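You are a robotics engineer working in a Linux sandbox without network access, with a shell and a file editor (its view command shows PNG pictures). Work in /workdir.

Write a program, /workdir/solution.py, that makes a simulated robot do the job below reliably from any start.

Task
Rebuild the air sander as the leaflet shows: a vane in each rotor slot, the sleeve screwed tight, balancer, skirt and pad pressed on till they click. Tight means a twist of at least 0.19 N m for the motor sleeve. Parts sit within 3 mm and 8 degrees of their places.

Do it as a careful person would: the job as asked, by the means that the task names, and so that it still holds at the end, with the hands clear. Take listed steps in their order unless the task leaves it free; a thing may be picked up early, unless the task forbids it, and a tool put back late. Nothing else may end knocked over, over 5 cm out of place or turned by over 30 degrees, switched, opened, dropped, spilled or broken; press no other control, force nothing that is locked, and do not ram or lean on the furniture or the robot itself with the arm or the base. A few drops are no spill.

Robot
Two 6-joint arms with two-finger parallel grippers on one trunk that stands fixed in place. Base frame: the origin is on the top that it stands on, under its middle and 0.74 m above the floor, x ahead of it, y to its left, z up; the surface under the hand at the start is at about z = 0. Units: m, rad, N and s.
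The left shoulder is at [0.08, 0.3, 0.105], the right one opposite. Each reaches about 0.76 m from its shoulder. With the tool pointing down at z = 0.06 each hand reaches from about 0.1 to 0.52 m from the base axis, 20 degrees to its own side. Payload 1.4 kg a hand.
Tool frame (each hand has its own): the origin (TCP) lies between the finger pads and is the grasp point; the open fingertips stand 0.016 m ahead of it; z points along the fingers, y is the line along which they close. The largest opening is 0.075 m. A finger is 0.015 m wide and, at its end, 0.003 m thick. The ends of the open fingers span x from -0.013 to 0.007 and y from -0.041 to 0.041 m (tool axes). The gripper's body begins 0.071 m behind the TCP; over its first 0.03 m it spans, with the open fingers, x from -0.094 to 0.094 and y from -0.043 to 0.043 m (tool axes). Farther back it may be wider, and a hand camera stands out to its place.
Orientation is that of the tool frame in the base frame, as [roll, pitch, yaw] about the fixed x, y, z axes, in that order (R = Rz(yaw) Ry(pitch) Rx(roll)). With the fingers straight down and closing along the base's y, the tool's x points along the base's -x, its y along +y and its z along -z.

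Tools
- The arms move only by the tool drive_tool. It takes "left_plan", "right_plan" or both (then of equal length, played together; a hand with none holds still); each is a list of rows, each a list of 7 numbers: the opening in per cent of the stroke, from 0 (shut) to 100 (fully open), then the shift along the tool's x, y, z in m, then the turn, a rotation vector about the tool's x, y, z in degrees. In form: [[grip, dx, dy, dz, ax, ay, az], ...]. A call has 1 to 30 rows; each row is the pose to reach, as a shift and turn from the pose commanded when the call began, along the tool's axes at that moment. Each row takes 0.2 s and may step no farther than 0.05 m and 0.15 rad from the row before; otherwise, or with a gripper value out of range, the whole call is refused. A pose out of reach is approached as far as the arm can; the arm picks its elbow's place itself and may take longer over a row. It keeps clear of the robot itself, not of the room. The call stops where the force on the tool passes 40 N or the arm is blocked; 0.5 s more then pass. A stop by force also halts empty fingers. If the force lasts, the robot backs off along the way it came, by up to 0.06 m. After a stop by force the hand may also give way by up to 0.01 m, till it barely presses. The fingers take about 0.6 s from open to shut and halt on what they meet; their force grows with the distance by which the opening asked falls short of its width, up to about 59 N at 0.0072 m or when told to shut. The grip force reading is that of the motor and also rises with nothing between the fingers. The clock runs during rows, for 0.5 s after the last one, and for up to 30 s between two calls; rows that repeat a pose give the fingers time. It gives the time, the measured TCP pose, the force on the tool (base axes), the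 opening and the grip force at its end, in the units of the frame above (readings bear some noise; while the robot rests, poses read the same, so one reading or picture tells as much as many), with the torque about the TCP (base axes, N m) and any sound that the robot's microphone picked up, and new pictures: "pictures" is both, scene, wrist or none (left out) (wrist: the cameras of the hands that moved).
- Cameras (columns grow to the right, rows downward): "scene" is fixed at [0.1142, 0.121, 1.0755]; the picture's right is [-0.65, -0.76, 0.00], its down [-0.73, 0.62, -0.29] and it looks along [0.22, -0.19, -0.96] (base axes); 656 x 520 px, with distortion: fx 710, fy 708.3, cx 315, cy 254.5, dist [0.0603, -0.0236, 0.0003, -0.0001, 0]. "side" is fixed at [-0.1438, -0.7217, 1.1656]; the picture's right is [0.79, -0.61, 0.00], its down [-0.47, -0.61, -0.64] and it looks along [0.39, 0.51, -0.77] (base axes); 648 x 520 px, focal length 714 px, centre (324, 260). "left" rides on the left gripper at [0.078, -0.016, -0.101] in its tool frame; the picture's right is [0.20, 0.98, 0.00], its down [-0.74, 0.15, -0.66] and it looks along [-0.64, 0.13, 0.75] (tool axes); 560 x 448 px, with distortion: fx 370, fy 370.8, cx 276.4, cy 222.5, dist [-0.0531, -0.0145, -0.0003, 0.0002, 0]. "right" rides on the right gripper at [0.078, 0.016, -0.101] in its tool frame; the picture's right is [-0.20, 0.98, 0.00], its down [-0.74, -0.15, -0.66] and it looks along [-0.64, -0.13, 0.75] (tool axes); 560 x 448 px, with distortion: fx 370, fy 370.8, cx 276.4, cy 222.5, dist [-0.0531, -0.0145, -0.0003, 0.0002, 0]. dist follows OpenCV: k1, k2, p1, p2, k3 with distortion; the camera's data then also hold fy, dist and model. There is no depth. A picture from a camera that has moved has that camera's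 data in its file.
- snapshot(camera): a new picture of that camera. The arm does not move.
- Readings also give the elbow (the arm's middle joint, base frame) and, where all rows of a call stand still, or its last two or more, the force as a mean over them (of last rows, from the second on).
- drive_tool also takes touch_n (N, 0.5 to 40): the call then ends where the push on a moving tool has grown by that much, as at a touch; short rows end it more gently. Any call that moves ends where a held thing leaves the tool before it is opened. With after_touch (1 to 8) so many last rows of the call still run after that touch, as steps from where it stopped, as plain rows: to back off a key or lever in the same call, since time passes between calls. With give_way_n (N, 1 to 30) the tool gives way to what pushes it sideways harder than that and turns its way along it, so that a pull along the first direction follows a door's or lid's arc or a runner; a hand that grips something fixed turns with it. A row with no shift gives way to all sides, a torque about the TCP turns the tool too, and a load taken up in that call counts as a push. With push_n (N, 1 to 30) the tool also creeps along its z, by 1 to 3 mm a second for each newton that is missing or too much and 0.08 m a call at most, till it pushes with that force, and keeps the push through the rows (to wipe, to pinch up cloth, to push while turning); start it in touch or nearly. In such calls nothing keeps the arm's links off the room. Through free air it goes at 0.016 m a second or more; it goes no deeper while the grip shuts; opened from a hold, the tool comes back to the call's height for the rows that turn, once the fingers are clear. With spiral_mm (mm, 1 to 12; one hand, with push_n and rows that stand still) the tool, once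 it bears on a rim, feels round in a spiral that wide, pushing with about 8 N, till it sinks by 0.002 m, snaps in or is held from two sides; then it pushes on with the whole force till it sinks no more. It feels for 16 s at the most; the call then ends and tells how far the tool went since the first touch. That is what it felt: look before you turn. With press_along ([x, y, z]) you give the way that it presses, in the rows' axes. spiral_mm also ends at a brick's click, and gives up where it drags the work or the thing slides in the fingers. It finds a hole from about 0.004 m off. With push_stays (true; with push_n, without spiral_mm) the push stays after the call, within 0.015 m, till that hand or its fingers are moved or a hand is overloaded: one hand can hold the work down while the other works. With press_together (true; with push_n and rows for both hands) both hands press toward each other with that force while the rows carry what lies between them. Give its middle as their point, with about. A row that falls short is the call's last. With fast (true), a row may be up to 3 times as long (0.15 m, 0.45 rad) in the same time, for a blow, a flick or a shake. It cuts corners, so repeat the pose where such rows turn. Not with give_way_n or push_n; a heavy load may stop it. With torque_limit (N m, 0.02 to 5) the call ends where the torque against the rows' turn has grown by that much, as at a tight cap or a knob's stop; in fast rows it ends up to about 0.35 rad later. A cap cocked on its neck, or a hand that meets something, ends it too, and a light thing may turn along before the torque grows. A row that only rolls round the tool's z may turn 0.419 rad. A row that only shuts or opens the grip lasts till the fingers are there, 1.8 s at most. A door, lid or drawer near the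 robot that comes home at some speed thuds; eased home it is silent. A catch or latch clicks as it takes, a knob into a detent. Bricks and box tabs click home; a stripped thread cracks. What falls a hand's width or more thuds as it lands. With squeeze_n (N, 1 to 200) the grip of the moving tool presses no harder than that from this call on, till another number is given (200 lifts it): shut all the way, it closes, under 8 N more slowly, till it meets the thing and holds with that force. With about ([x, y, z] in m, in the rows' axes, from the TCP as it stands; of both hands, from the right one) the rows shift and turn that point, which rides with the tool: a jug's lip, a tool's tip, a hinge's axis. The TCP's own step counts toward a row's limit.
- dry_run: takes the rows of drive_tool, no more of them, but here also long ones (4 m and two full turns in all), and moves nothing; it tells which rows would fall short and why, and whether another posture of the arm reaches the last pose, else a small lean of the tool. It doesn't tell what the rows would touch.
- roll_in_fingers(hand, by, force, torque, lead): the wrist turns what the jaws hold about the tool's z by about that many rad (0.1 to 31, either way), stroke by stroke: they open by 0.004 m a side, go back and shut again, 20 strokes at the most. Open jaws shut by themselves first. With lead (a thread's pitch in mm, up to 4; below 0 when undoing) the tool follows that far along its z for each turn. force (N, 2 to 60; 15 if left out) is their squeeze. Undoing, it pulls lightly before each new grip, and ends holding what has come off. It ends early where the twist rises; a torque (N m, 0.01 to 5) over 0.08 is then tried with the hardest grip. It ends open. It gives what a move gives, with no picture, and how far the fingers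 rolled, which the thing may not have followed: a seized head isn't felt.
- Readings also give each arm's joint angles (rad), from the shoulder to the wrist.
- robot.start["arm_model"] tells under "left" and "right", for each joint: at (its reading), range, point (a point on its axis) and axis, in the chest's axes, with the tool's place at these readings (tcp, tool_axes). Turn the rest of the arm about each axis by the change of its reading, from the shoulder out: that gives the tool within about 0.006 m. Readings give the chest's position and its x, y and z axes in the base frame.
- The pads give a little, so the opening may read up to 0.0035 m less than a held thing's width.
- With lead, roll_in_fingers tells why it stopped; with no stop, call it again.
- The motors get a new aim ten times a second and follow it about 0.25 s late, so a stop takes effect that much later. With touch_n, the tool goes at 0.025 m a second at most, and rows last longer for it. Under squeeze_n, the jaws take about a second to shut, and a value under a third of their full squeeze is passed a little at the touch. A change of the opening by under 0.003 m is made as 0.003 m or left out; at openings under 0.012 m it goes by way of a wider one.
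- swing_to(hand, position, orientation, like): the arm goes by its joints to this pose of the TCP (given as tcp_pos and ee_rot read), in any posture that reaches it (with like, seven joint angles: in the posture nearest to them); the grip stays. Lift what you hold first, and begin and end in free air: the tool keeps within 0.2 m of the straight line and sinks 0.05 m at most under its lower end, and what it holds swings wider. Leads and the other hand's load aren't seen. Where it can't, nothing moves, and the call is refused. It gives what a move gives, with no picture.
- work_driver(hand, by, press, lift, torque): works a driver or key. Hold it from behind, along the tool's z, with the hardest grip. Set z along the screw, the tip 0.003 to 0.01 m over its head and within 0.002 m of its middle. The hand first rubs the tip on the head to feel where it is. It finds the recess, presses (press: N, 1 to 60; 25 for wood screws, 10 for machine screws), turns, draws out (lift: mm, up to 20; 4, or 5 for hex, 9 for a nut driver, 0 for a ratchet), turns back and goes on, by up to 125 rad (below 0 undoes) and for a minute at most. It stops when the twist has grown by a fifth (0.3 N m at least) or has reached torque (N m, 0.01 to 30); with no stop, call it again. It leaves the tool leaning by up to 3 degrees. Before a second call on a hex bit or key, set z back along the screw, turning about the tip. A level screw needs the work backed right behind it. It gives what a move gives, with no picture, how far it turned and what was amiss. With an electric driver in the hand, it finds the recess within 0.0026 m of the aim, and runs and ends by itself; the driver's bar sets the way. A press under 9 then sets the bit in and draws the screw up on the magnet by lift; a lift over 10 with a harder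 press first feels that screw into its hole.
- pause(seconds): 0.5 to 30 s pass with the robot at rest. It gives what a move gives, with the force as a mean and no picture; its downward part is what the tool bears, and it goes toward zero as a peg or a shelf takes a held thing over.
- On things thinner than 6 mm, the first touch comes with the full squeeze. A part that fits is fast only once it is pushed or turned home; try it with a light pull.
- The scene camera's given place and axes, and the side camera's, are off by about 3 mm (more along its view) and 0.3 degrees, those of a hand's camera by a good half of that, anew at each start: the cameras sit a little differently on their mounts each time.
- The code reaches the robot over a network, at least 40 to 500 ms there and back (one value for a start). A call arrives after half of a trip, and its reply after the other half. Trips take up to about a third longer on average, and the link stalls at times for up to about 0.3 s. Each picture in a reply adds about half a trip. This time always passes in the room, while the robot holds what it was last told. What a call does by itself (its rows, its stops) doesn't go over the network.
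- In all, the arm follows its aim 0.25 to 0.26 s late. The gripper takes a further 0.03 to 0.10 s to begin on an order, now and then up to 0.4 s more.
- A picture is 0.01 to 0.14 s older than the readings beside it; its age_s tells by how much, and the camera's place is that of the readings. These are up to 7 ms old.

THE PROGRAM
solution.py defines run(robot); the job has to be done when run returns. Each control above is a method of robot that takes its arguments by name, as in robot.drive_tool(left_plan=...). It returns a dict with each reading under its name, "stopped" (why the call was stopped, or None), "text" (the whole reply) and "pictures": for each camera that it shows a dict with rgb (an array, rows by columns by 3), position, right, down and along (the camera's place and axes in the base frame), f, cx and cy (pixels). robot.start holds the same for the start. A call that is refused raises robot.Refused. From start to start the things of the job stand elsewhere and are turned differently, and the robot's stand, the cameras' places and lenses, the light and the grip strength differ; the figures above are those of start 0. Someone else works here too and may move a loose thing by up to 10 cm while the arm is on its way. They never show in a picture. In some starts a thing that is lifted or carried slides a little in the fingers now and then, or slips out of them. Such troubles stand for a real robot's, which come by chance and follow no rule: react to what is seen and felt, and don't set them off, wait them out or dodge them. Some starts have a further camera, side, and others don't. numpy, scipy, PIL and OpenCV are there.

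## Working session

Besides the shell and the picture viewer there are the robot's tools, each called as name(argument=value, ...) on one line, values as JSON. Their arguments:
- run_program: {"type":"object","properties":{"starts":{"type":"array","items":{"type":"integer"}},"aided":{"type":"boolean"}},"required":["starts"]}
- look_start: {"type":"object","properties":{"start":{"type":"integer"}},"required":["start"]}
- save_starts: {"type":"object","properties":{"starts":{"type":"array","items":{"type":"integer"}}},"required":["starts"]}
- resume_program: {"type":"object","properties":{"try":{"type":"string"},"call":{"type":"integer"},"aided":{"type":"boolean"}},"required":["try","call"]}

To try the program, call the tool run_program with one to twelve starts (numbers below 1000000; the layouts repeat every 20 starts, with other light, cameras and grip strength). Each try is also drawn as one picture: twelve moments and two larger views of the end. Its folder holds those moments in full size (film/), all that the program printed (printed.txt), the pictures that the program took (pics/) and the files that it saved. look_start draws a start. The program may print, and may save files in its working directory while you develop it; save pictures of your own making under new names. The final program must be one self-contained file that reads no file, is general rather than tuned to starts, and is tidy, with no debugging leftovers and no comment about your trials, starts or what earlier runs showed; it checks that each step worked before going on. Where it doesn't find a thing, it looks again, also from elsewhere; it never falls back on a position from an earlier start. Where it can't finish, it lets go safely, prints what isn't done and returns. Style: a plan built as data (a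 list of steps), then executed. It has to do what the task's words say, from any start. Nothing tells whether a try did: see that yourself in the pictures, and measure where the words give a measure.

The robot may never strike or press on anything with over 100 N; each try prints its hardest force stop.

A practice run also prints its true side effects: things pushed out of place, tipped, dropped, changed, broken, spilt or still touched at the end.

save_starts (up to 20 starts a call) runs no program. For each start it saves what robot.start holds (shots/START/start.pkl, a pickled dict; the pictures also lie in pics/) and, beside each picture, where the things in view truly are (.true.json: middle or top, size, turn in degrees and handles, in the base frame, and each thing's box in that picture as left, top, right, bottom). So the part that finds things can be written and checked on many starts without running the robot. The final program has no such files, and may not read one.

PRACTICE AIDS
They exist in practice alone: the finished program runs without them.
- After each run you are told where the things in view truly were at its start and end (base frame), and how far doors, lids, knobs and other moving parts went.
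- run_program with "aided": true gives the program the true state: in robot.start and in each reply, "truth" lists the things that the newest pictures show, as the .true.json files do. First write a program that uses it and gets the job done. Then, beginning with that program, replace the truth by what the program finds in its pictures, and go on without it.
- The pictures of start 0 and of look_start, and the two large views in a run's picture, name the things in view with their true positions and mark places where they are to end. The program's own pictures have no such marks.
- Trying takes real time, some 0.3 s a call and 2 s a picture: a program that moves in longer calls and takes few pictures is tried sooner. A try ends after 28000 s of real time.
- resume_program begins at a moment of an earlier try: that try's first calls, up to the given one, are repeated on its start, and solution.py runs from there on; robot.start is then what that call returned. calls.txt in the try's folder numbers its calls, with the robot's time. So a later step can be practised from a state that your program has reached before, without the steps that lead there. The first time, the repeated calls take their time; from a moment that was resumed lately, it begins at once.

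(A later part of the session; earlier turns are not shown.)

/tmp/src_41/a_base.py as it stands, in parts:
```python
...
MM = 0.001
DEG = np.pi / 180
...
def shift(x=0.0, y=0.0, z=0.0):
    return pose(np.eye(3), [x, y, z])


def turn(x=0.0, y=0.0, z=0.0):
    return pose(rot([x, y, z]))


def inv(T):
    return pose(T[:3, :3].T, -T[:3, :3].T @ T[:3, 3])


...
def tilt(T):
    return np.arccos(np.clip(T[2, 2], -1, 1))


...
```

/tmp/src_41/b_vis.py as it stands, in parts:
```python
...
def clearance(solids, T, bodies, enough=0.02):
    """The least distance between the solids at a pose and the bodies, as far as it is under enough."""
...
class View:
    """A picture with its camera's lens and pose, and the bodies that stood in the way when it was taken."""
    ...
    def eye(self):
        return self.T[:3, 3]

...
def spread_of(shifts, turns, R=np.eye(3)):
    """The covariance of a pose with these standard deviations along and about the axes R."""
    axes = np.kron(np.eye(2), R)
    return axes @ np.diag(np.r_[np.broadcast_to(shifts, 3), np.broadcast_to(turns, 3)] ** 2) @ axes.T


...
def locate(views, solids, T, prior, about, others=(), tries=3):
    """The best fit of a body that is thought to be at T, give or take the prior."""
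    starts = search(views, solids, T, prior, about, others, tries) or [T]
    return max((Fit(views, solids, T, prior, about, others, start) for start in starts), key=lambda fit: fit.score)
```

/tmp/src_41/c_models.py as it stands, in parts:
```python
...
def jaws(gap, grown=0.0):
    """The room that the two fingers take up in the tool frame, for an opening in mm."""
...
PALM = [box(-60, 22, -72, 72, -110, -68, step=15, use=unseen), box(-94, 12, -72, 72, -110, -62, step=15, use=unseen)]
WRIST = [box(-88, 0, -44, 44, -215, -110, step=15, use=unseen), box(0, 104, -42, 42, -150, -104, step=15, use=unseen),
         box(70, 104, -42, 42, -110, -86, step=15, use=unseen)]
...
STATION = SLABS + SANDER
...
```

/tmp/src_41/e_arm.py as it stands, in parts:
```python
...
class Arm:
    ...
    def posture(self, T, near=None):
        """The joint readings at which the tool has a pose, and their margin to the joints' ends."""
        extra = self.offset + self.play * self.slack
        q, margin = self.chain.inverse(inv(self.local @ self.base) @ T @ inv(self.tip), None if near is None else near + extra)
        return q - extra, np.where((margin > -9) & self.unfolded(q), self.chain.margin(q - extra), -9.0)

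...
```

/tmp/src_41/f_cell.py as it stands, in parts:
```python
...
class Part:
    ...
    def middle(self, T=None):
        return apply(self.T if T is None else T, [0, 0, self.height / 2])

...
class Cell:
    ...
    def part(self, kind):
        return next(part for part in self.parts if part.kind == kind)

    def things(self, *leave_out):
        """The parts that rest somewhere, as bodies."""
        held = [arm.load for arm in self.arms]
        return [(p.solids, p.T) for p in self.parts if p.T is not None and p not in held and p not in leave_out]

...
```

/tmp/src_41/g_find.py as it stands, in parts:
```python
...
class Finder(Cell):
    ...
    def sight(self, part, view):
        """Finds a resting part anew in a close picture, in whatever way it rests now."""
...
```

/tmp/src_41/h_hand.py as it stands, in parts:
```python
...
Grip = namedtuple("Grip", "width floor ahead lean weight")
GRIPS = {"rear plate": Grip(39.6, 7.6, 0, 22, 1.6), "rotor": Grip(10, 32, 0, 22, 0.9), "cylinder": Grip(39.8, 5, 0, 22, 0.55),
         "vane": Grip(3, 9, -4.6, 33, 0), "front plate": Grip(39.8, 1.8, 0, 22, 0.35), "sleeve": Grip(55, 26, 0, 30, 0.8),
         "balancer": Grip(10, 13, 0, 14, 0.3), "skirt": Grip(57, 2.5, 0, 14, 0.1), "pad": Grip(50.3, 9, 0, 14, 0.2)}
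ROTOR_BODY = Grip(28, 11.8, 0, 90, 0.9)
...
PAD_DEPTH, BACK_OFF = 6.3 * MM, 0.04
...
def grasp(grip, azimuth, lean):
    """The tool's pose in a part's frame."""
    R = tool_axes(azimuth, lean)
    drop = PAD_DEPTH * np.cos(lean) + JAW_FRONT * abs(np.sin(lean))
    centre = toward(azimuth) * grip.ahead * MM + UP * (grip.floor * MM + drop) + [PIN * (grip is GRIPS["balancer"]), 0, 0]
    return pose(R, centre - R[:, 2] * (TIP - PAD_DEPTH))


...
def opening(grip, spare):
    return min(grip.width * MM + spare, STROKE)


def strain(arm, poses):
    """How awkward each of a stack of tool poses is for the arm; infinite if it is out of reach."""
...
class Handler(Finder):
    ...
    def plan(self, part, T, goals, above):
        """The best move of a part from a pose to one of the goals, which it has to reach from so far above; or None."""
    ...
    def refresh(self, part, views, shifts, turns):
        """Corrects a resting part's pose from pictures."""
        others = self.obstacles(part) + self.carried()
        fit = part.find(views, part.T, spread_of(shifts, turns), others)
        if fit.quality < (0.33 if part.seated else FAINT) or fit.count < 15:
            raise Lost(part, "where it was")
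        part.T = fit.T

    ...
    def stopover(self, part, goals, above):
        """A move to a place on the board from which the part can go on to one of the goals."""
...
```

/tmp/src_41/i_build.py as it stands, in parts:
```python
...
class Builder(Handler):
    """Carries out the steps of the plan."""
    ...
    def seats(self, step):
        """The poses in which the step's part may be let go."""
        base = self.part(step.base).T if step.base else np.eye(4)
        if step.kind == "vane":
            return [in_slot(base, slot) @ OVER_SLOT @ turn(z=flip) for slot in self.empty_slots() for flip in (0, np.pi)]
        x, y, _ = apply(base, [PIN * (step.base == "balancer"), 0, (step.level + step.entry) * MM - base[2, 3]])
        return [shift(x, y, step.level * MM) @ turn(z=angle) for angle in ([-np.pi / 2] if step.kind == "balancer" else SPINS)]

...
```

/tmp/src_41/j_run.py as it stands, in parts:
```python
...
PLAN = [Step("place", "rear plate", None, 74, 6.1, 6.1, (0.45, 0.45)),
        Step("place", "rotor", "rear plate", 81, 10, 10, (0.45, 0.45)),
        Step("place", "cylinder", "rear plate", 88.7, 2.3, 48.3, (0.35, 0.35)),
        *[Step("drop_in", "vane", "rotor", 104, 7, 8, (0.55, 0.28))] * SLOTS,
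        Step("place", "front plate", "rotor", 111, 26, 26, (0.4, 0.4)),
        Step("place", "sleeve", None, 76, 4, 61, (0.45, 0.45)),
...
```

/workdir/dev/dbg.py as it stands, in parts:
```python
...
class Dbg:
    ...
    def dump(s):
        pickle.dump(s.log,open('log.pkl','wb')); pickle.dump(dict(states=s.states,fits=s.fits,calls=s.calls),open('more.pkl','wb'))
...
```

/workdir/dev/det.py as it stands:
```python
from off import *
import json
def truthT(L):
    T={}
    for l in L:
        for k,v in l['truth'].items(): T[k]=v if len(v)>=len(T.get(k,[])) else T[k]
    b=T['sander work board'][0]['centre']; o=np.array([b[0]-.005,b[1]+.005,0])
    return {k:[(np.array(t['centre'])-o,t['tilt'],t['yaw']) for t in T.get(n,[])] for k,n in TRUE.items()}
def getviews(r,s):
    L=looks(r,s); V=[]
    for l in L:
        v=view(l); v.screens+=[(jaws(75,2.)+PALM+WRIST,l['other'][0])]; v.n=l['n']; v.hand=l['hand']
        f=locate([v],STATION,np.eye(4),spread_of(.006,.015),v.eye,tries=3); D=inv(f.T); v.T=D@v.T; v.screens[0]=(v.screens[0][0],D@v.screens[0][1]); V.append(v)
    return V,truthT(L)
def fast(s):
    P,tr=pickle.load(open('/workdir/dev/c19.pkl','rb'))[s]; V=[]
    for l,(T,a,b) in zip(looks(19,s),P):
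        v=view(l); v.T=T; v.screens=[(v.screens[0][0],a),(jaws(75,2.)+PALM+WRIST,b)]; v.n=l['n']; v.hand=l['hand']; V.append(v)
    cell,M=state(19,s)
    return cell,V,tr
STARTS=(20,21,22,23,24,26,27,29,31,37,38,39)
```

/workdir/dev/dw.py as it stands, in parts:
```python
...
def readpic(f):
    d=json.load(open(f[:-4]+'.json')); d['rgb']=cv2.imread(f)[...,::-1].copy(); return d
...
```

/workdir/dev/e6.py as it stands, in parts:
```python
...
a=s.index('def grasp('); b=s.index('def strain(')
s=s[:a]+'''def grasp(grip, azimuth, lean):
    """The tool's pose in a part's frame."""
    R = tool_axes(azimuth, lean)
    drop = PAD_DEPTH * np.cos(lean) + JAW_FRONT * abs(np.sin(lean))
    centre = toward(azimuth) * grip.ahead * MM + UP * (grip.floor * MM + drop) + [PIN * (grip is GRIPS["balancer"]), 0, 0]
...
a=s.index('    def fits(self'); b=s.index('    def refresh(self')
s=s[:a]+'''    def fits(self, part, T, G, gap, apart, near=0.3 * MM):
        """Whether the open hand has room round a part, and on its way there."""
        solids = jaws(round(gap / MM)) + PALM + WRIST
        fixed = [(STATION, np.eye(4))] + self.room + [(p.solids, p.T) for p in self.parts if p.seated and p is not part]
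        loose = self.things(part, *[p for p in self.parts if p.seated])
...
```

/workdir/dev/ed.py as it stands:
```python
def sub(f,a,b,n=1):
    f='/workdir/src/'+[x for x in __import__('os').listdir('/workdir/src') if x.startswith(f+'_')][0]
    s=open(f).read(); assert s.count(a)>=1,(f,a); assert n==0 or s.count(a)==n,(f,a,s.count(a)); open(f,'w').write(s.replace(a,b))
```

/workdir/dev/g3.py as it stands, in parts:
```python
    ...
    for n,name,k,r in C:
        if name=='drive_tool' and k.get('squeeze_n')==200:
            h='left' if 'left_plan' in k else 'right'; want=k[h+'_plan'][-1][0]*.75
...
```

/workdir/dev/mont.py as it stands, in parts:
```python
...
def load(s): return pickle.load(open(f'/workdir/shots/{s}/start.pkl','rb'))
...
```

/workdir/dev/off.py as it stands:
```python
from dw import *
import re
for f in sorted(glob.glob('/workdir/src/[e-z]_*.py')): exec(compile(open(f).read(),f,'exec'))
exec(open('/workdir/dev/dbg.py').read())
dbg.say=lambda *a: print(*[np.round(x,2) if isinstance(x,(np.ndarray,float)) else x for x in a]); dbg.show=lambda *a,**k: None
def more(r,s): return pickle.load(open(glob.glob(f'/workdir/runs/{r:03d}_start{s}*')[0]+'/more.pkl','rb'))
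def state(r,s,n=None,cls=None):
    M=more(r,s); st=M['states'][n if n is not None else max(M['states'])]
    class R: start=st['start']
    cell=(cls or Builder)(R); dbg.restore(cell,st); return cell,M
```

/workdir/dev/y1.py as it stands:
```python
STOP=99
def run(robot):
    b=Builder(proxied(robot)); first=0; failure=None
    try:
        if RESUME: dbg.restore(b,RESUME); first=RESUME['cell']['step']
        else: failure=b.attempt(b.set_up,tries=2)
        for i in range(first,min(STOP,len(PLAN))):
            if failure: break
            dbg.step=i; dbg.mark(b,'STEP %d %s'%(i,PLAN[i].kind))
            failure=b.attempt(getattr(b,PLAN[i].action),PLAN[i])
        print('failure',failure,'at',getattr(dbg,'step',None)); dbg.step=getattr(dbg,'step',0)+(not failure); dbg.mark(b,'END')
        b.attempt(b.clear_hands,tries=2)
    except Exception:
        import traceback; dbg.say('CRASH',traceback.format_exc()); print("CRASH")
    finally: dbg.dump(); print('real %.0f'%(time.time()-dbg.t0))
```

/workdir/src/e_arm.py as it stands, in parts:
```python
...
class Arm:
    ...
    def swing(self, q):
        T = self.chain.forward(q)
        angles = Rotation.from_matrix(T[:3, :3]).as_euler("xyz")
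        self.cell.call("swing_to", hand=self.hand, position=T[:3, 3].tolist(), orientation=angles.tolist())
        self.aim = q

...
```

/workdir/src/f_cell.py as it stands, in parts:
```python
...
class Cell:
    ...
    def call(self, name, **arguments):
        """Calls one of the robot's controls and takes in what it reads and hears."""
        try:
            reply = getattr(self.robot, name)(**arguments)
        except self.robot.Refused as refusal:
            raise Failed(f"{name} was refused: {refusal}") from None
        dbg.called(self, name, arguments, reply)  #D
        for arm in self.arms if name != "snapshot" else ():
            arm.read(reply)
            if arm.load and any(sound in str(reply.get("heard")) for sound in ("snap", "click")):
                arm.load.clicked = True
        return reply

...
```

```bash
cd /workdir/runs/041_start211; ls; ls pics | tr '\n' ' '; echo; cat calls.txt | awk '{printf "%s:%s:%s ", $1,$2,$4}' | sed 's/drive_tool/d/g; s/snapshot/S/g; s/swing_to/w/g'; cat ../../dev/vz.py
```

```text
calls.txt
film
film.png
pics
printed.txt
solution.py
000_left.json 000_left.png 000_right.json 000_right.png 000_scene.json 000_scene.png 000_side.json 000_side.png 003_scene.json 003_scene.png 006_left.json 006_left.png 008_left.json 008_left.png 011_left.json 011_left.png 013_left.json 013_left.png 016_left.json 016_left.png 018_left.json 018_left.png 021_left.json 021_left.png 025_right.json 025_right.png 027_right.json 027_right.png 030_right.json 030_right.png 032_right.json 032_right.png 035_right.json 035_right.png 038_right.json 038_right.png 040_right.json 040_right.png 043_right.json 043_right.png 048_left.json 048_left.png 052_left.json 052_left.png 054_left.json 054_left.png 059_left.json 059_left.png 064_left.json 064_left.png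 068_left.json 068_left.png 069_right.json 069_right.png 072_left.json 072_left.png 073_right.json 073_right.png 075_left.json 075_left.png 076_right.json 076_right.png 080_left.json 080_left.png 081_right.json 081_right.png 086_right.json 086_right.png 089_right.json 089_right.png 092_right.json 092_right.png 097_right.json 097_right.png 106_left.json 106_left.png 111_right.json 111_right.png 113_right.json 113_right.png 117_left.json 117_left.png 123_right.json 123_right.png 128_left.json 128_left.png 130_left.json 130_left.png 132_left.json 132_left.png 134_left.json 134_left.png 137_left.json 137_left.png 139_left.json 139_left.png 141_left.json 141_left.png 143_left.json 143_left.png 147_right.json 147_right.png 149_right.json 149_right.png 151_right.json 151_right.png 153_right.json 153_right.png 155_right.json 155_right.png 158_right.json 158_right.png 160_right.json 160_right.png 162_right.json 162_right.png 168_right.json 168_right.png 173_right.json 173_right.png 
1:1.5:w 2:2.9:w 3:3.2:S 4:10.8:d 5:11.1:S 6:13.2:d 7:13.4:S 8:15.8:d 9:16.1:S 10:18.7:d 11:18.9:S 12:24.0:d 13:24.2:S 14:26.2:d 15:26.5:S 16:29.7:d 17:30.0:S 18:31.8:d 19:35.0:d 20:35.2:S 21:37.6:d 22:37.9:S 23:40.4:d 24:40.6:S 25:43.3:d 26:43.5:S 27:45.9:d 28:46.1:S 29:51.2:d 30:51.5:S 31:53.5:d 32:53.7:S 33:56.7:d 34:57.0:S 35:58.8:d 36:89.9:d 37:94.2:d 38:94.5:S 39:96.5:d 40:98.4:d 41:98.6:S 42:101.2:d 43:101.5:S 44:103.3:d 45:104.7:d 46:106.0:d 47:106.3:S 48:107.8:d 49:108.9:d 50:110.5:d 51:110.8:S 52:115.3:d 53:119.8:d 54:120.1:S 55:120.5:S 56:122.2:d 57:122.5:S 58:123.0:S 59:125.3:d 60:125.5:S 61:126.0:S 62:127.5:d 63:129.3:d 64:129.6:S 65:130.1:S 66:132.2:d 67:136.5:d 68:139.5:d 69:139.8:S 70:143.9:d 71:144.2:S 72:145.8:d 73:147.2:d 74:147.4:S 75:148.8:d 76:150.5:d 77:152.1:d 78:152.4:S 79:154.9:d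 80:155.9:w 81:157.0:d 82:158.2:d 83:159.4:d 84:164.8:d 85:167.9:d 86:168.1:S 87:169.6:d 88:174.7:d 89:178.0:d 90:178.2:S 91:182.3:d 92:182.6:S 93:188.2:d 94:191.6:d 95:191.8:S 96:209.8:d 97:211.0:d 98:215.8:d 99:218.6:d 100:218.9:S 101:242.1:d 102:243.2:d 103:246.3:d 104:246.6:S 105:248.8:d 106:249.0:S 107:251.6:d 108:251.9:S 109:254.4:d 110:254.7:S 111:257.2:d 112:257.4:S 113:262.4:d 114:262.7:S 115:265.0:d 116:265.2:S 117:268.5:d 118:268.7:S 119:270.5:d 120:272.4:d 121:272.6:S 122:275.1:d 123:275.4:S 124:277.9:d 125:278.1:S 126:280.7:d 127:280.9:S 128:283.4:d 129:283.6:S 130:288.7:d 131:288.9:S 132:290.9:d 133:291.3:S 134:294.5:d 135:294.8:S 136:296.3:d 137:327.5:d 138:328.7:d 139:331.7:d 140:332.0:S 141:354.5:d 142:355.7:d 143:357.2:d 144:357.5:S 145:381.4:d 146:384.1:d """vz.py RUN start:x,y ...: for each try, the last clear view of the rotor before the front plate goes on"""
import sys,glob,os,json,cv2,numpy as np
r=int(sys.argv[1]); tiles=[]
for a in sys.argv[2:]:
    s,xy=a.split(':'); x,y=map(float,xy.split(','))
    d=f'/workdir/runs/{r:03d}_start{s}/pics'
    pics=sorted([p for p in glob.glob(d+'/*.png') if 'left' in p or 'right' in p],key=lambda p:int(os.path.basename(p).split('_')[0]))
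    rows=[]
    for p in pics:
        j=json.load(open(p[:-4]+'.json'))
        R=np.array([j['right'],j['down'],j['along']]); X=R@(np.array([x,y,0.112])-j['position'])
        if X[2]<0.08 or X[2]>0.26: continue
        u,v=X[:2]/X[2]*j['f']+[j['cx'],j['cy']]; h=int(0.045*j['f']/X[2])
        if not(40<u<520 and 40<v<410): continue
        im=cv2.imread(p); c=cv2.getRectSubPix(im,(2*h,2*h),(float(u),float(v))).astype(int)
        blue=((c[...,0]-c[...,2]>55)&(c[...,0]-c[...,1]>30)).mean()
        rows.append((p,blue,c.astype(np.uint8),-j['along'][2]))
    k=next(i for i in range(len(rows)//3,len(rows)) if rows[i][1]>0.03 and rows[i+1][1]+rows[i+2][1]>0.03)
    lit=[w for w in rows[:k] if (w[2].mean(2)<95).mean()<0.5]
    for p,b,c,dn in lit[-2:]:
        t=cv2.resize(c,(300,300),interpolation=cv2.INTER_CUBIC); t=np.clip((t/255.)**0.7*255,0,255).astype(np.uint8)
        cv2.putText(t,f'{s} {os.path.basename(p)[:-4]}',(3,16),0,0.55,(0,255,255),2); tiles.append(t)
cv2.imwrite('/workdir/v/a.png',np.vstack([np.hstack(tiles[i:i+4]) for i in range(0,len(tiles),4)]))
```

View /workdir/runs/041_start211/film.png

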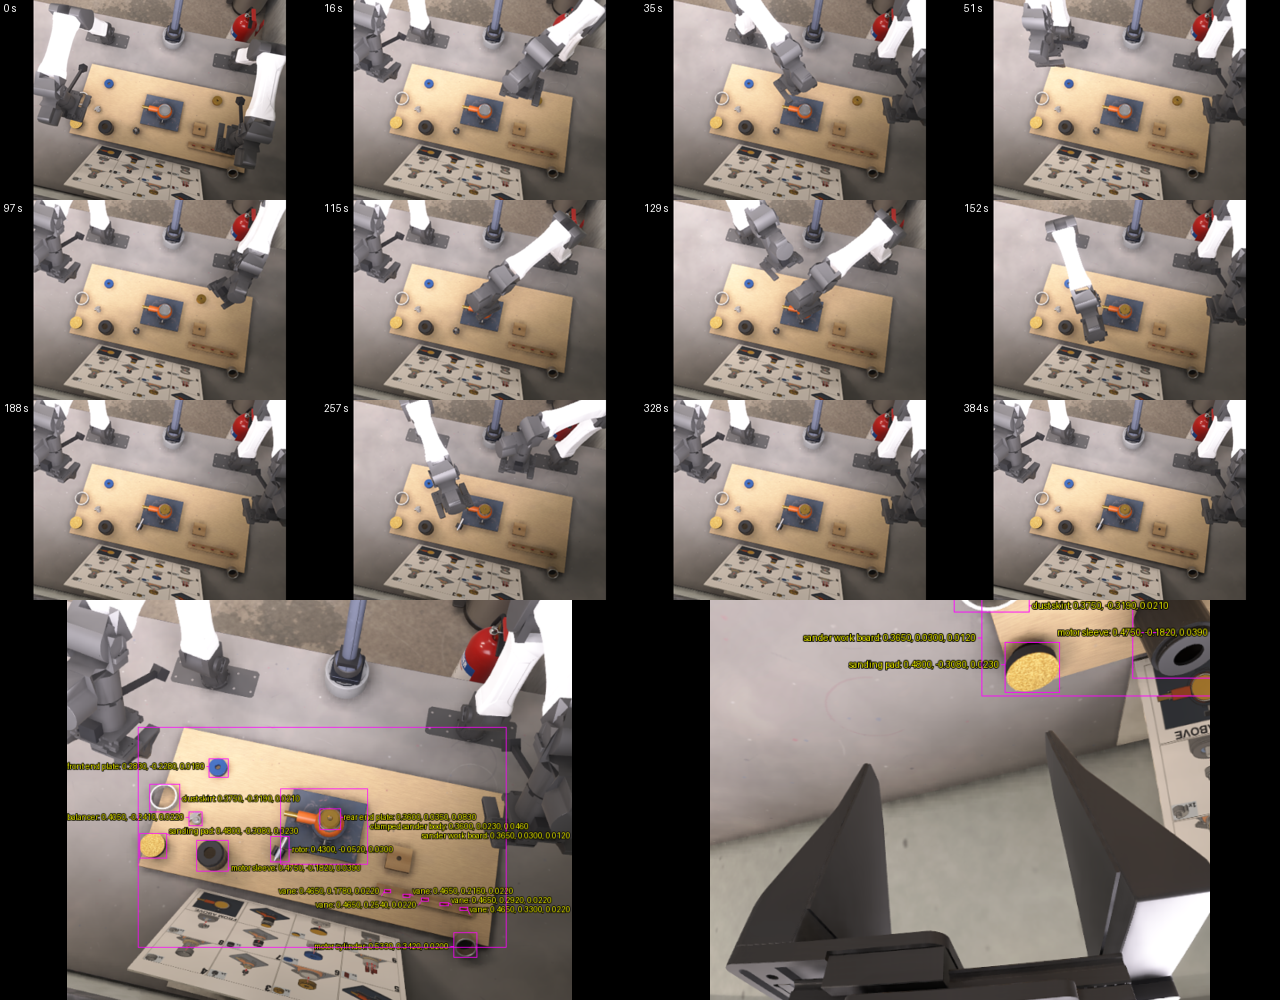

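```bash
cd /workdir/runs/041_start211; sed -n 78,82p calls.txt; python3 - <<'E'
import cv2,numpy as np,json
t=[]
for n in ('097_right','106_left','111_right','113_right','123_right','168_right'):
    im=cv2.imread(f'pics/{n}.png'); j=json.load(open(f'pics/{n}.json'))
    R=np.array([j['right'],j['down'],j['along']]); X=R@(np.array([.43,-.052,.03])-j['position'])
    u,v=X[:2]/X[2]*j['f']+[j['cx'],j['cy']]; h=int(0.09*j['f']/X[2])
    c=cv2.getRectSubPix(im,(2*h,2*h),(float(u),float(v))); c=cv2.resize(c,(400,400),interpolation=cv2.INTER_CUBIC)[::-1,::-1].copy()
    cv2.putText(c,n,(3,16),0,.55,(0,255,255),2); t.append(c)
cv2.imwrite('/workdir/v/a.png',np.vstack([np.hstack(t[:3]),np.hstack(t[3:])]))
E
```

```text
78 152.4 s snapshot
79 154.9 s drive_tool
80 155.9 s swing_to
81 157.0 s drive_tool
82 158.2 s drive_tool
```

View /workdir/v/a.png

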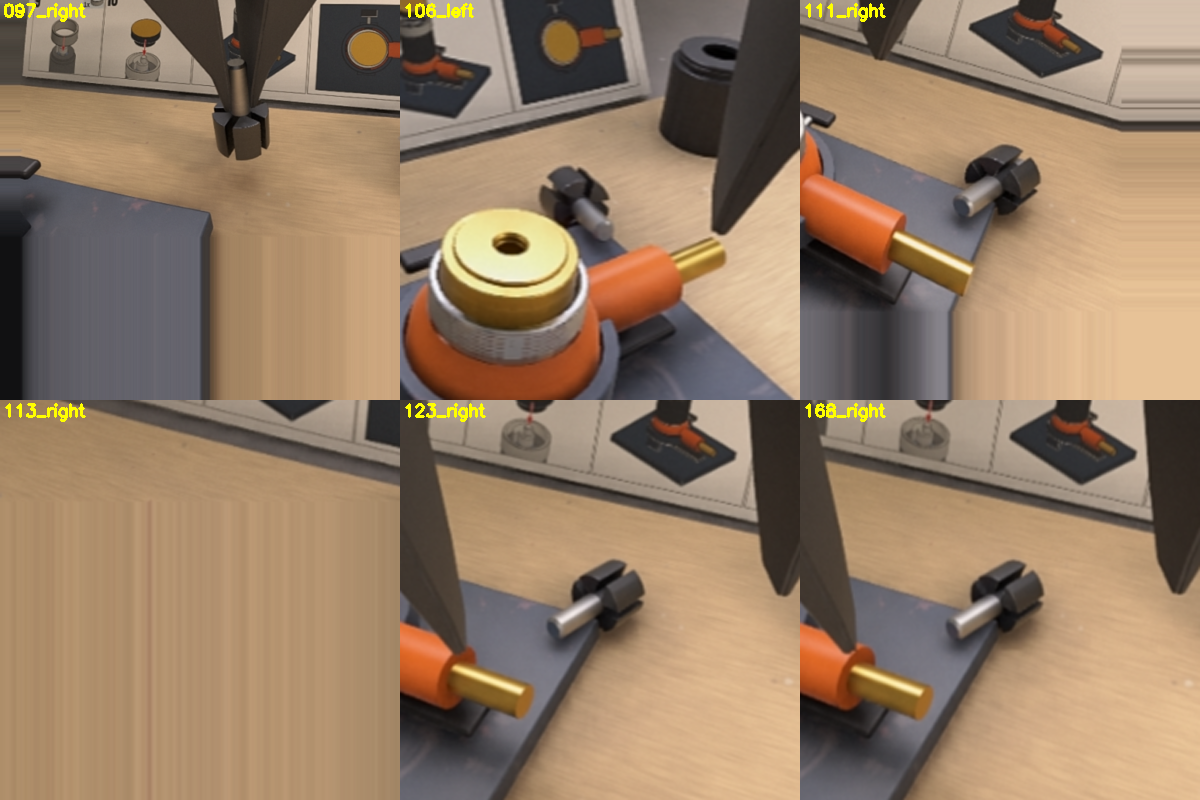

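```bash
cd /workdir/dev; export OMP_NUM_THREADS=1 OPENBLAS_NUM_THREADS=1; cat > t_d.py <<'E'
from det import *
M=more(39,191); n=[n for n,st in M['states'].items() if st['tag'].startswith('STEP 1 ')][0]
cell,_=state(39,191,n); dbg.fitted=lambda *a:None
def getv(name):
    d=readpic(f'/workdir/runs/041_start211/pics/{name}.png'); v=View(d); T=np.eye(4); T[:3,:3]=np.array([d['right'],d['down'],d['along']]).T; T[:3,3]=d['position']
    v.T=shift(-.36,-.035)@T; v.screens=[]
    for _ in range(2):
        f=locate([v],STATION,np.eye(4),spread_of(.008,.06) if _==0 else spread_of(.004,.01),v.eye,tries=4); v.T=inv(f.T)@v.T
    print(name,f.quality); return v
V=[getv('123_right'),getv('106_left')]
p=cell.part('rotor'); p.T=None; p.last=shift(.07,-.087,.012); p.losses=1
cell.sight(p,V[0]); cell.refresh(p,V,.002,.05); print(np.round(p.T,3),tilt(p.T)/DEG,p.middle())
pickle.dump((n,p.T),open('r211.pkl','wb'))
print([(q.kind,np.round(q.T[:3,3],3)) for q in cell.parts if q.T is not None and q.kind!='vane'],cell.room[1][1][:3,3])
T=p.T; grip=GRIPS['rotor']
az=np.arctan2(T[2,1],T[2,0])+np.array([0,np.pi])
ch=list(itertools.product([grip],az,(48,54,60,70,80,90)))+list(itertools.product([ROTOR_BODY],az,(-100,-90,-80,80,90,100)))
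for g,a,l in ch:
    G=grasp(g,a,l*DEG); P=T@G
    c=[round(float(max(strain(arm,P[None])[0],strain(arm,(P@shift(z=-BACK_OFF))[None])[0])),1) for arm in cell.arms]
    so=jaws(round(opening(g,.008)/MM))+PALM+WRIST
    print(g.width,round(a,2),l,'toolz',np.round(P[:3,2],2),c,'station %.1f leaflet %.1f loose %.1f'%tuple(1e3*clearance(so,P,b,.05) for b in ([(STATION,np.eye(4))],cell.room[1:],cell.things(p))))
E
time python3 t_d.py; sed -n '/^def rests/,/^def colour_match/p' ../src/g_find.py; grep -n "def slanted" -A8 ../src/*.py; grep -n '"rotor"' ../src/c_models.py
```

```text
123_right 0.49273653982456544
106_left 0.6484995164707025
sight rotor 0.64 106 109
[[ 0.14  0.32 -0.94  0.1 ]
 [-0.33  0.91  0.26 -0.09]
 [ 0.94  0.27  0.23  0.02]
 [ 0.    0.    0.    1.  ]] 76.75832659311872 [ 0.07 -0.09  0.03]
[('rear plate', array([-0.  ,  0.  ,  0.07])), ('rotor', array([ 0.1 , -0.09,  0.02])), ('cylinder', array([0.17, 0.31, 0.01])), ('front plate', array([-0.08, -0.26,  0.01])), ('sleeve', array([ 0.12, -0.22,  0.01])), ('balancer', array([ 0.05, -0.27,  0.01])), ('skirt', array([ 0.02, -0.36,  0.01])), ('pad', array([ 0.12, -0.34,  0.01]))] [ 0.18 -0.03  0.  ]
10 0.28 48 toolz [ 0.79 -0.22  0.57] [inf, inf] station -23.7 leaflet 50.0 loose 15.4
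10 0.28 54 toolz [ 0.73 -0.21  0.65] [inf, inf] station -23.1 leaflet 50.0 loose 25.0
10 0.28 60 toolz [ 0.66 -0.19  0.73] [inf, inf] station -21.4 leaflet 50.0 loose 35.2
10 0.28 70 toolz [ 0.53 -0.15  0.84] [inf, inf] station -6.8 leaflet 50.0 loose 50.0
10 0.28 80 toolz [ 0.38 -0.11  0.92] [inf, inf] station -5.9 leaflet 50.0 loose 50.0
10 0.28 90 toolz [ 0.22 -0.06  0.97] [inf, inf] station -5.9 leaflet 50.0 loose 50.0
10 3.42 48 toolz [ 0.46 -0.13 -0.88] [inf, inf] station -16.8 leaflet 50.0 loose -21.0
10 3.42 54 toolz [ 0.37 -0.1  -0.92] [inf, inf] station -10.4 leaflet 50.0 loose -16.9
10 3.42 60 toolz [ 0.28 -0.08 -0.96] [inf, inf] station -2.3 leaflet 50.0 loose -10.8
10 3.42 70 toolz [ 0.11 -0.03 -0.99] [inf, inf] station 0.3 leaflet 50.0 loose 2.9
10 3.42 80 toolz [-0.05  0.02 -1.  ] [inf, inf] station 0.8 leaflet 50.0 loose 17.4
10 3.42 90 toolz [-0.22  0.06 -0.97] [inf, inf] station -0.1 leaflet 40.9 loose 29.5
28 0.28 -100 toolz [-0.38  0.11 -0.92] [inf, inf] station 6.5 leaflet 0.6 loose 14.0
28 0.28 -90 toolz [-0.22  0.06 -0.97] [inf, inf] station 7.4 leaflet 17.4 loose 17.4
28 0.28 -80 toolz [-0.05  0.02 -1.  ] [inf, inf] station 7.4 leaflet 36.0 loose 28.8
28 0.28 80 toolz [ 0.38 -0.11  0.92] [inf, inf] station -5.9 leaflet 50.0 loose 50.0
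28 0.28 90 toolz [ 0.22 -0.06  0.97] [inf, inf] station -5.9 leaflet 47.9 loose 50.0
28 0.28 100 toolz [ 0.05 -0.02  1.  ] [inf, inf] station -5.9 leaflet 47.1 loose 50.0
28 3.42 -100 toolz [ 0.05 -0.02  1.  ] [inf, inf] station -5.2 leaflet 29.8 loose 50.0
28 3.42 -90 toolz [ 0.22 -0.06  0.97] [inf, inf] station -5.3 leaflet 35.1 loose 50.0
28 3.42 -80 toolz [ 0.38 -0.11  0.92] [inf, inf] station -5.4 leaflet 41.9 loose 50.0
28 3.42 80 toolz [-0.05  0.02 -1.  ] [inf, inf] station 5.8 leaflet 45.2 loose 13.9
28 3.42 90 toolz [-0.22  0.06 -0.97] [inf, inf] station 7.0 leaflet 22.2 loose 29.5
28 3.42 100 toolz [-0.38  0.11 -0.92] [inf, inf] station 6.3 leaflet 1.0 loose 19.1
def rests(part, line, leaning=True):
    """The ways in which a part may rest with its middle on a line, a point and a direction: poses and their covariances."""
    cloud, (start, direction) = part.cloud - [0, 0, part.height / 2], line

    def at(R, level, tilts):
        middle = start + direction * (level - (cloud @ R[2]).min() - start[2]) / direction[2]
        return pose(R, middle) @ shift(z=-part.height / 2), spread_of([8 * MM, 8 * MM, 1.5 * MM], [tilts, tilts, 0.25])

    here = part.middle(at(np.eye(3), BOARD_TOP / 2, 0)[0])
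    beyond = BOARD.planes[:, :2] @ here[:2] + np.where(BOARD.planes[:, 2] == 0, BOARD.planes[:, 3], -9)
    outward, out = BOARD.planes[beyond.argmax(), :3], beyond.max()
    levels = [BOARD_TOP] * int(out < 0.015) + [0.0] * int(out > -0.005)
    levels += [slab.cloud[:, 2].max() for slab in SLABS[1:] if slab.distance(here[None] * [1, 1, 0] + UP * 0.016)[0] < 6 * MM]
    turns = [rot([0, 0, angle]) for angle in TURNS.get(part.kind, [0])]
    ways = [at(R, level, 0.01) for level in levels for R in turns]
    if leaning and -0.012 < out < part.radius + 0.012:
        ways += [at(rot(np.cross(UP, outward) * angle) @ R, 0.0, 0.1) for angle in (0.28, 0.52) for R in turns]
    falls = FALLS.get(part.kind, []) if part.losses or part.kind == "rotor" else []
    fallen = [rot([0, 0, angle]) @ rot(np.cross(UP, toward(side)) * tip) for tip, side in falls for angle in SPINS[::2]]
    return ways + [at(R, level, 0.15) for level in levels for R in fallen]


def colour_match(part, view, T, others):
../src/a_base.py:87:def slanted(T, angle):
../src/a_base.py-88-    """The pose tipped about a level axis until it has this tilt."""
../src/a_base.py-89-    return pose(rot(unit(np.cross(T[:3, 2], UP)) * (tilt(T) - angle)) @ T[:3, :3], T[:3, 3])
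../src/a_base.py-90-
../src/a_base.py-91-
../src/a_base.py-92-def levelled(T, about):
../src/a_base.py-93-    """The pose with that axis made upright which nearly is."""
../src/a_base.py-94-    axis = T[:3, np.abs(T[2, :3]).argmax()]
../src/a_base.py-95-    lean = np.cross(axis * np.sign(axis[2]), UP)
107:    "rotor": rotor_solids(),
real	0m7.801s
user	0m7.457s
sys	0m0.288s
```

```bash
cd /workdir/dev; export OMP_NUM_THREADS=1 OPENBLAS_NUM_THREADS=1; cat > t_e.py <<'E'
from det import *
n,T=pickle.load(open('r211.pkl','rb')); cell,_=state(39,191,n); p=cell.part('rotor'); p.T=T
print(cell.arms[1].chain.range.T,[a.foot for a in cell.arms])
az=np.arctan2(T[2,1],T[2,0])+np.array([0,np.pi])
for g,a,l in list(itertools.product([GRIPS['rotor']],az[1:],(48,60,70,80,90)))+[(ROTOR_BODY,az[0],-80),(ROTOR_BODY,az[0],-70),(ROTOR_BODY,az[1],80),(ROTOR_BODY,az[1],70),(ROTOR_BODY,az[1],60)]:
    P=T@grasp(g,a,l*DEG)
    for arm in cell.arms:
        q,m=arm.posture(P); q2,m2=arm.posture(P@shift(z=-BACK_OFF)); print(g.width,l,arm.hand,np.round(P[:3,3],3),np.round(q,2),round(float(m),2),round(float(m2),2))
E
python3 t_e.py; grep -n "def posture" -A22 ../src/e_arm.py; cat ../src/d_chain.py | sed -n 1,68p; grep -n "def tool_axes" -A6 ../src/*.py; grep -n "def rotor_solids" -A12 ../src/c_models.py
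```

```text
[[-2.58 -1.54  0.03 -1.54  0.03 -2.06]
 [ 3.02  2.06  3.05  1.54  3.11  2.06]] [array([-0.31,  0.27,  0.06]), array([-0.3 , -0.34,  0.06])]
10 48 left [ 0.05 -0.08  0.04] [ 0.91  0.47  1.77  0.5   1.87 -2.54] -0.48 -0.45
10 48 right [ 0.05 -0.08  0.04] [ 0.86  0.44  1.79  0.7   2.02 -2.08] -0.02 0.02
10 60 left [ 0.06 -0.08  0.04] [ 0.87  0.57  1.5   0.84  1.74 -2.54] -0.48 -0.47
10 60 right [ 0.06 -0.08  0.04] [ 0.79  0.48  1.64  0.89  1.82 -2.12] -0.06 -0.04
10 70 left [ 0.06 -0.08  0.04] [ 0.83  0.7   1.23  1.13  1.64 -2.56] -0.5 -0.5
10 70 right [ 0.06 -0.08  0.04] [ 0.73  0.55  1.48  1.06  1.66 -2.17] -0.11 -0.1
10 80 left [ 0.06 -0.08  0.04] [ 0.8   0.9   0.84  1.47  1.55 -2.59] -0.53 -0.54
10 80 right [ 0.06 -0.08  0.04] [ 0.67  0.64  1.3   1.25  1.52 -2.23] -0.17 -0.18
10 90 left [ 0.06 -0.08  0.04] [ 0.77  1.27  0.14  1.96  1.47 -2.64] -9.0 -9.0
10 90 right [ 0.06 -0.08  0.04] [ 0.61  0.77  1.08  1.46  1.39 -2.31] -0.25 -0.26
28 -80 left [ 0.08 -0.09  0.04] [0.7  1.32 0.14 1.76 1.56 0.45] -9.0 -9.0
28 -80 right [ 0.08 -0.09  0.04] [0.49 1.   0.71 1.49 1.52 0.73] 0.05 -9.0
28 -70 left [ 0.08 -0.09  0.04] [0.73 1.29 0.14 1.63 1.63 0.48] -9.0 -9.0
28 -70 right [ 0.08 -0.09  0.04] [0.54 0.81 1.04 1.23 1.65 0.78] 0.3 0.15
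28 80 left [ 0.08 -0.09  0.04] [ 0.78  1.04  0.6   1.57  1.55 -2.61] -0.55 -9.0
28 80 right [ 0.08 -0.09  0.04] [ 0.63  0.69  1.23  1.27  1.52 -2.27] -0.21 -0.22
28 70 left [ 0.08 -0.09  0.04] [ 0.81  0.78  1.11  1.17  1.64 -2.58] -0.52 -0.52
28 70 right [ 0.08 -0.09  0.04] [ 0.69  0.59  1.43  1.07  1.66 -2.21] -0.15 -0.14
28 60 left [ 0.07 -0.09  0.04] [ 0.84  0.64  1.41  0.86  1.74 -2.56] -0.5 -0.49
28 60 right [ 0.07 -0.09  0.04] [ 0.75  0.52  1.6   0.88  1.81 -2.17] -0.11 -0.08
46:    def posture(self, T, near=None):
47-        """The joint readings at which the tool has a pose, and their margin to the joints' ends."""
48-        extra = self.offset + self.play * self.slack
49-        q, margin = self.chain.inverse(inv(self.local @ self.base) @ T @ inv(self.tip), None if near is None else near + extra)
50-        return q - extra, np.where((margin > -9) & self.unfolded(q), self.chain.margin(q - extra), -9.0)
51-
52-    def jacobian(self, point, q=None):
53-        q = self.q if q is None else q
54-        _, J = self.chain.jacobian(q + self.offset, apply(inv(self.base), point))
55-        return np.kron(np.eye(2), self.base[:3, :3]) @ J
56-
57-    @property
58-    def foot(self):
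59-        return apply(self.base, self.chain.point[0])
60-
61-    def heading(self, point):
62-        return np.arctan2(*(point - self.foot)[1::-1])
63-
64-    def camera(self):
65-        """The camera's pose by the model, its covariance, and how it changes with the model's numbers."""
66-        T = self.model(self.q)
67-        eye = apply(T, self.mount[:3, 3])
68-        J = self.jacobian(eye)
# ---------------------------------------------------------------- arms

# Which of the seven joint readings belong to joints that move.
JOINTS = [0, 1, 3, 4, 5, 6]


class Chain:
    """The kinematics of one arm as its motors read. Works on single postures and on stacks of them."""

    def __init__(self, start, hand):
        model = start["arm_model"][hand]
        chest = pose(np.array(start["chest axes"]).T, start["chest position"])
        self.at, self.range = np.array(model["at"])[JOINTS], np.array(model["range"])[JOINTS]
        self.point = apply(chest, np.array(model["point"])[JOINTS])
        self.axis = np.array([unit(chest[:3, :3] @ model["axis"][j]) for j in JOINTS])
        u, _, v = np.linalg.svd(np.array(model["tool_axes"]).T)
        self.tool = chest @ pose(u @ v, model["tcp"])
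        self.screws = np.zeros((6, 4, 4))
        for screw, axis, point in zip(self.screws, self.axis, self.point):
            screw[:3, :3], screw[:3, 3] = skew(axis), np.cross(point, axis)

    def links(self, q):
        """The tool's pose, and a point and the direction of each joint's axis."""
        angle = (np.asarray(q) - self.at)[..., None, None]
        steps = np.eye(4) + np.sin(angle) * self.screws + (1 - np.cos(angle)) * (self.screws @ self.screws)
        T, points, axes = np.eye(4), [], []
        for i in range(6):
            T = T @ steps[..., i, :, :]
            points.append(T[..., :3, :3] @ self.point[i] + T[..., :3, 3])
            axes.append(T[..., :3, :3] @ self.axis[i])
        return T @ self.tool, np.stack(points, -2), np.stack(axes, -2)

    def forward(self, q):
        return self.links(q)[0]

    def jacobian(self, q, point=None):
        T, points, axes = self.links(q)
        point = T[..., None, :3, 3] if point is None else point
        return T, np.concatenate([np.cross(axes, point - points), axes], -1).swapaxes(-1, -2)

    def inverse(self, goal, q=None):
        """The joint angles for a tool pose, and how far they stay inside their ranges (negative: no such posture)."""
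        if q is None:
            q = np.tile(self.at, goal.shape[:-2] + (1,))
            to, now = goal[..., :2, 3] - self.point[0, :2], self.tool[:2, 3] - self.point[0, :2]
            q[..., 0] += (np.arctan2(to[..., 1], to[..., 0]) - np.arctan2(now[1], now[0])) * self.axis[0, 2]
            twist = self.forward(q)[..., :3, :3].swapaxes(-1, -2) @ goal[..., :3, :3]
            spin = np.arctan2(twist[..., 1, 0] - twist[..., 0, 1], twist[..., 0, 0] + twist[..., 1, 1])
            q[..., 5] += spin * np.sign(self.axis[5] @ self.tool[:3, 2])
        q = q + np.zeros(goal.shape[:-2] + (6,))
        for _ in range(25):
            T, J = self.jacobian(q)
            askew = rotvec(goal[..., :3, :3] @ T[..., :3, :3].swapaxes(-1, -2))
            error = np.concatenate([goal[..., :3, 3] - T[..., :3, 3], askew], -1)
            miss = np.abs(error).max(-1)
            if miss.max() < 1e-6:
                break
            Jt = J.swapaxes(-1, -2)
            step = np.linalg.solve(Jt @ J + 1e-5 * np.eye(6), Jt @ error[..., None])[..., 0]
            q = q + step / np.maximum(1, np.abs(step).max(-1, keepdims=True) / 0.4)
        middle = self.range.mean(1)
        q = middle + wrap(q - middle)
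        return q, np.where(miss < 1e-4, self.margin(q), -9.0)

    def margin(self, q):
        return np.minimum(q - self.range[:, 0], self.range[:, 1] - q).min(-1)


../src/a_base.py:107:def tool_axes(heading, lean=0.0, roll=0.0):
../src/a_base.py-108-    """The fingers down, then leaning toward the heading, then rolled about themselves."""
../src/a_base.py-109-    return rot([0, 0, heading]) @ rot([0, -lean, 0]) @ np.diag([-1.0, 1, -1]) @ rot([0, 0, roll])
../src/a_base.py-110-
../src/a_base.py-111-
79:def rotor_solids():
80-    def shows(a, b):
81-        return a[2] == b[2] or abs(wrap(np.arctan2(a[1], a[0]), SLOT_PITCH)) < 0.2
82-
83-    half = np.arcsin(1.95 / 14)
84-    arc = np.linspace(half, SLOT_PITCH - half, 5)
85-    lobes = [sector([(3.3, a + SLOT_PITCH / 2)], [(14, a + b) for b in arc], 10, 30, use=shows)
86-             for a in np.arange(SLOTS) * SLOT_PITCH]
87-    shaft = Lathe([(0, 0, "-"), (3.3, 0), (4.1, 0.8), (4.1, 10, "-"), (5, 10, "-"),
88-                   (5, 30), (5, 55.1, "c"), (4.1, 56), (0, 56, "-")])
89-    return lobes + [shaft]
90-
91-
```

```bash
cd /workdir/dev; export OMP_NUM_THREADS=1 OPENBLAS_NUM_THREADS=1; cat > e9.py <<'E'
from ed import sub
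sub('h','''ROTOR_BODY = Grip(28, 11.8, 0, 90, 0.9)
''','''ROTOR_BODY, BODY_LEANS = Grip(28, 11.8, 0, 90, 0.9), (-100, -90, -80, -66, 66, 80, 90, 100)
''')
sub('h','azimuths, (-100, -90, -80, 80, 90, 100))','azimuths, BODY_LEANS)')
E
python3 e9.py; cat > t_f.py <<'E'
from det import *
import time
OLD,NEW=(-100,-90,-80,80,90,100),BODY_LEANS
G=Builder.plan.__globals__
n,T=pickle.load(open('r211.pkl','rb')); cell,_=state(39,191,n); p=cell.part('rotor'); p.T=T
st=PLAN[1]; above=(st.clear+10)*MM
def show(m): return m and (m.arm.hand,m.grip.width,round(np.arccos(-m.grasp[2,2])/DEG),round(m.cost,1),np.round(m.goal[:3,3],2))
t=time.time(); print('direct',show(cell.plan(p,T,cell.seats(st),above)),'stopover',show(cell.stopover(p,cell.seats(st),above)),time.time()-t)
for q in cell.parts:
    if q is not p and not q.seated: q.T=None
rng=np.random.default_rng(0); miss={OLD:[],NEW:[]}; N=0
while N<120:
    x,y,a=rng.uniform(-.1,.14),rng.uniform(-.25,.3),rng.uniform(-np.pi,np.pi)
    P=shift(x,y,.026)@turn(z=a)@turn(x=np.pi/2)@shift(z=-.028)
    if clearance(p.solids,P,[(STATION[1:],np.eye(4))],.01)<0.002: continue
    N+=1; p.T=P
    for L in (OLD,NEW):
        G['BODY_LEANS']=L
        if not cell.plan(p,P,[P],0.02): miss[L].append((round(x,2),round(y,2),round(a,1)))
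print(len(miss[OLD]),len(miss[NEW]),miss[NEW],time.time()-t)
for r,s in ((39,189),(39,198)):
    M=more(r,s); n=[n for n,z in M['states'].items() if z['tag'].startswith('STEP 1 ')][0]; cell,_=state(r,s,n); p=cell.part('rotor')
    for L in (OLD,NEW):
        G['BODY_LEANS']=L; d=cell.plan(p,p.T,cell.seats(st),above); print(s,show(d),d is None and show(cell.stopover(p,cell.seats(st),above)))
E
time timeout 200 python3 t_f.py
```

```text
direct None stopover ('right', 28, 66, np.float64(15.4), array([-0.12, -0.14,  0.03])) 3.8181424140930176
15 11 [(0.13, 0.0, 1.6), (0.03, -0.11, -1.6), (0.13, -0.05, 0.3), (0.1, -0.02, 2.1), (0.13, 0.07, -1.1), (0.11, 0.01, 2.6), (0.13, 0.03, 1.6), (0.12, 0.01, 2.3), (0.12, -0.06, -1.6), (0.12, -0.04, -2.1), (0.09, -0.0, 2.4)] 13.794050216674805
189 None ('left', 28, 90, np.float64(11.7), array([-0.08,  0.16,  0.03]))
189 None ('left', 28, 90, np.float64(11.7), array([-0.08,  0.16,  0.03]))
198 None ('left', 28, 90, np.float64(11.2), array([-0.05,  0.25,  0.03]))
198 None ('left', 28, 90, np.float64(11.2), array([-0.05,  0.25,  0.03]))
real	0m31.986s
user	0m31.816s
sys	0m0.114s
```

```bash
cd /workdir/dev; export OMP_NUM_THREADS=1 OPENBLAS_NUM_THREADS=1; sed 's/^STOP=99/STOP=2/' y1.py > y5.py; ./mk y5.py
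```

```text
(no output)
```

run_program(starts=[211], aided=true)

```text
start 211: the program ran to its end; ended at 205 s after 119 calls; force stops 0; side effects: none; picture: runs/042_start211/film.png
truly, at the start (base frame, m): rear end plate middle [0.257, 0.243, 0.021], turned 48.0 degrees; rotor middle [0.461, -0.06, 0.04], turned 98.0 degrees; motor cylinder middle [0.533, 0.342, 0.02], turned 77.0 degrees; vane middle [0.465, 0.33, 0.022], turned -90.0 degrees; vane middle [0.465, 0.292, 0.022], turned -90.0 degrees; vane middle [0.465, 0.254, 0.022], turned -90.0 degrees; vane middle [0.465, 0.216, 0.022], turned -90.0 degrees; vane middle [0.465, 0.178, 0.022], turned -90.0 degrees; front end plate middle [0.283, -0.228, 0.018], turned -6.0 degrees; motor sleeve middle [0.475, -0.182, 0.039], turned 69.0 degrees; balancer middle [0.405, -0.241, 0.022], turned 50.0 degrees; dust skirt middle [0.375, -0.319, 0.021], turned 147.0 degrees; sanding pad middle [0.48, -0.308, 0.023], turned 56.0 degrees; sander work board middle [0.365, 0.03, 0.012], turned -90.0 degrees; clamped sander body middle [0.36, 0.023, 0.046], turned -90.0 degrees; leaflet middle [0.643, 0.008, 0.133], turned -91.0 degrees
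truly, at the end (base frame, m): rear end plate middle [0.36, 0.035, 0.083], turned 49.0 degrees; rotor middle [0.36, 0.035, 0.109], turned 116.0 degrees; motor cylinder middle [0.533, 0.342, 0.02], turned 77.0 degrees; vane middle [0.465, 0.33, 0.022], turned -90.0 degrees; vane middle [0.465, 0.292, 0.022], turned -90.0 degrees; vane middle [0.465, 0.254, 0.022], turned -90.0 degrees; vane middle [0.465, 0.216, 0.022], turned -90.0 degrees; vane middle [0.465, 0.178, 0.022], turned -90.0 degrees; front end plate middle [0.283, -0.228, 0.018], turned -6.0 degrees; motor sleeve middle [0.475, -0.182, 0.039], turned 69.0 degrees; balancer middle [0.405, -0.241, 0.022], turned 50.0 degrees; dust skirt middle [0.375, -0.319, 0.021], turned 147.0 degrees; sanding pad middle [0.48, -0.308, 0.023], turned 56.0 degrees; clamped sander body middle [0.36, 0.023, 0.046], turned -90.0 degrees; sander work board middle [0.365, 0.03, 0.012], turned -90.0 degrees
failure None at 1
real 504
```

```bash
cd /workdir/dev; ./lg 42 211 66 130 | grep -v align | cut -c1-150; ./fin; md5sum ../solution.py; diff /tmp/final_41.py ../solution.py
```

```text
[70 132s] sunk -0.73 [ -2.86 17.6 -11.7 -4.81 -2.35 -2.27]
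[72 132s] seen [-0.4 0.1 -0.11 9.2 21.33 13.17]
[76 137s] sits? rear plate [0.08 0.07 0.11] 0.5 False
[76 137s] === mark 76 STEP 1 rotor real 358
[76 137s] sits? rotor [101.54 95.12 69.09] 0.66 False
[76 137s] plan rotor right direct lean 22 4.1 0.02 [0.54 0.59 1.32 0.86 1.6 0.05] [0.83 0.52 1.14 1.11 1.58 0.01]
[80 147s] sight rotor 0.72 20 34
[87 158s] shut rotor 8.8 57.8
[89 160s] hold [16.16 -0.57 47.05] gap 8.8
[92 171s] === mark 92 rotor above real 418
[111 190s] sunk -1.12 [-0.25 23.01 -8.11 -2.3 -1.29 0.84]
[113 190s] seen [ -0.23 -0.48 -0.09 -20.6 29.68 -6.17]
[117 195s] sits? rotor [0.18 0.28 0.29] 0.2 False
[117 195s] === mark 117 END real 491
0
2082 solution.py
14eecddff9543060ba20ef13852bb614  ../solution.py
1426c1426
< ROTOR_BODY = Grip(28, 11.8, 0, 90, 0.9)
---
> ROTOR_BODY, BODY_LEANS = Grip(28, 11.8, 0, 90, 0.9), (-100, -90, -80, -66, 66, 80, 90, 100)
1498c1498
<             choices += itertools.product([ROTOR_BODY] if part.kind == "rotor" else [], azimuths, (-100, -90, -80, 80, 90, 100))
---
>             choices += itertools.product([ROTOR_BODY] if part.kind == "rotor" else [], azimuths, BODY_LEANS)
```

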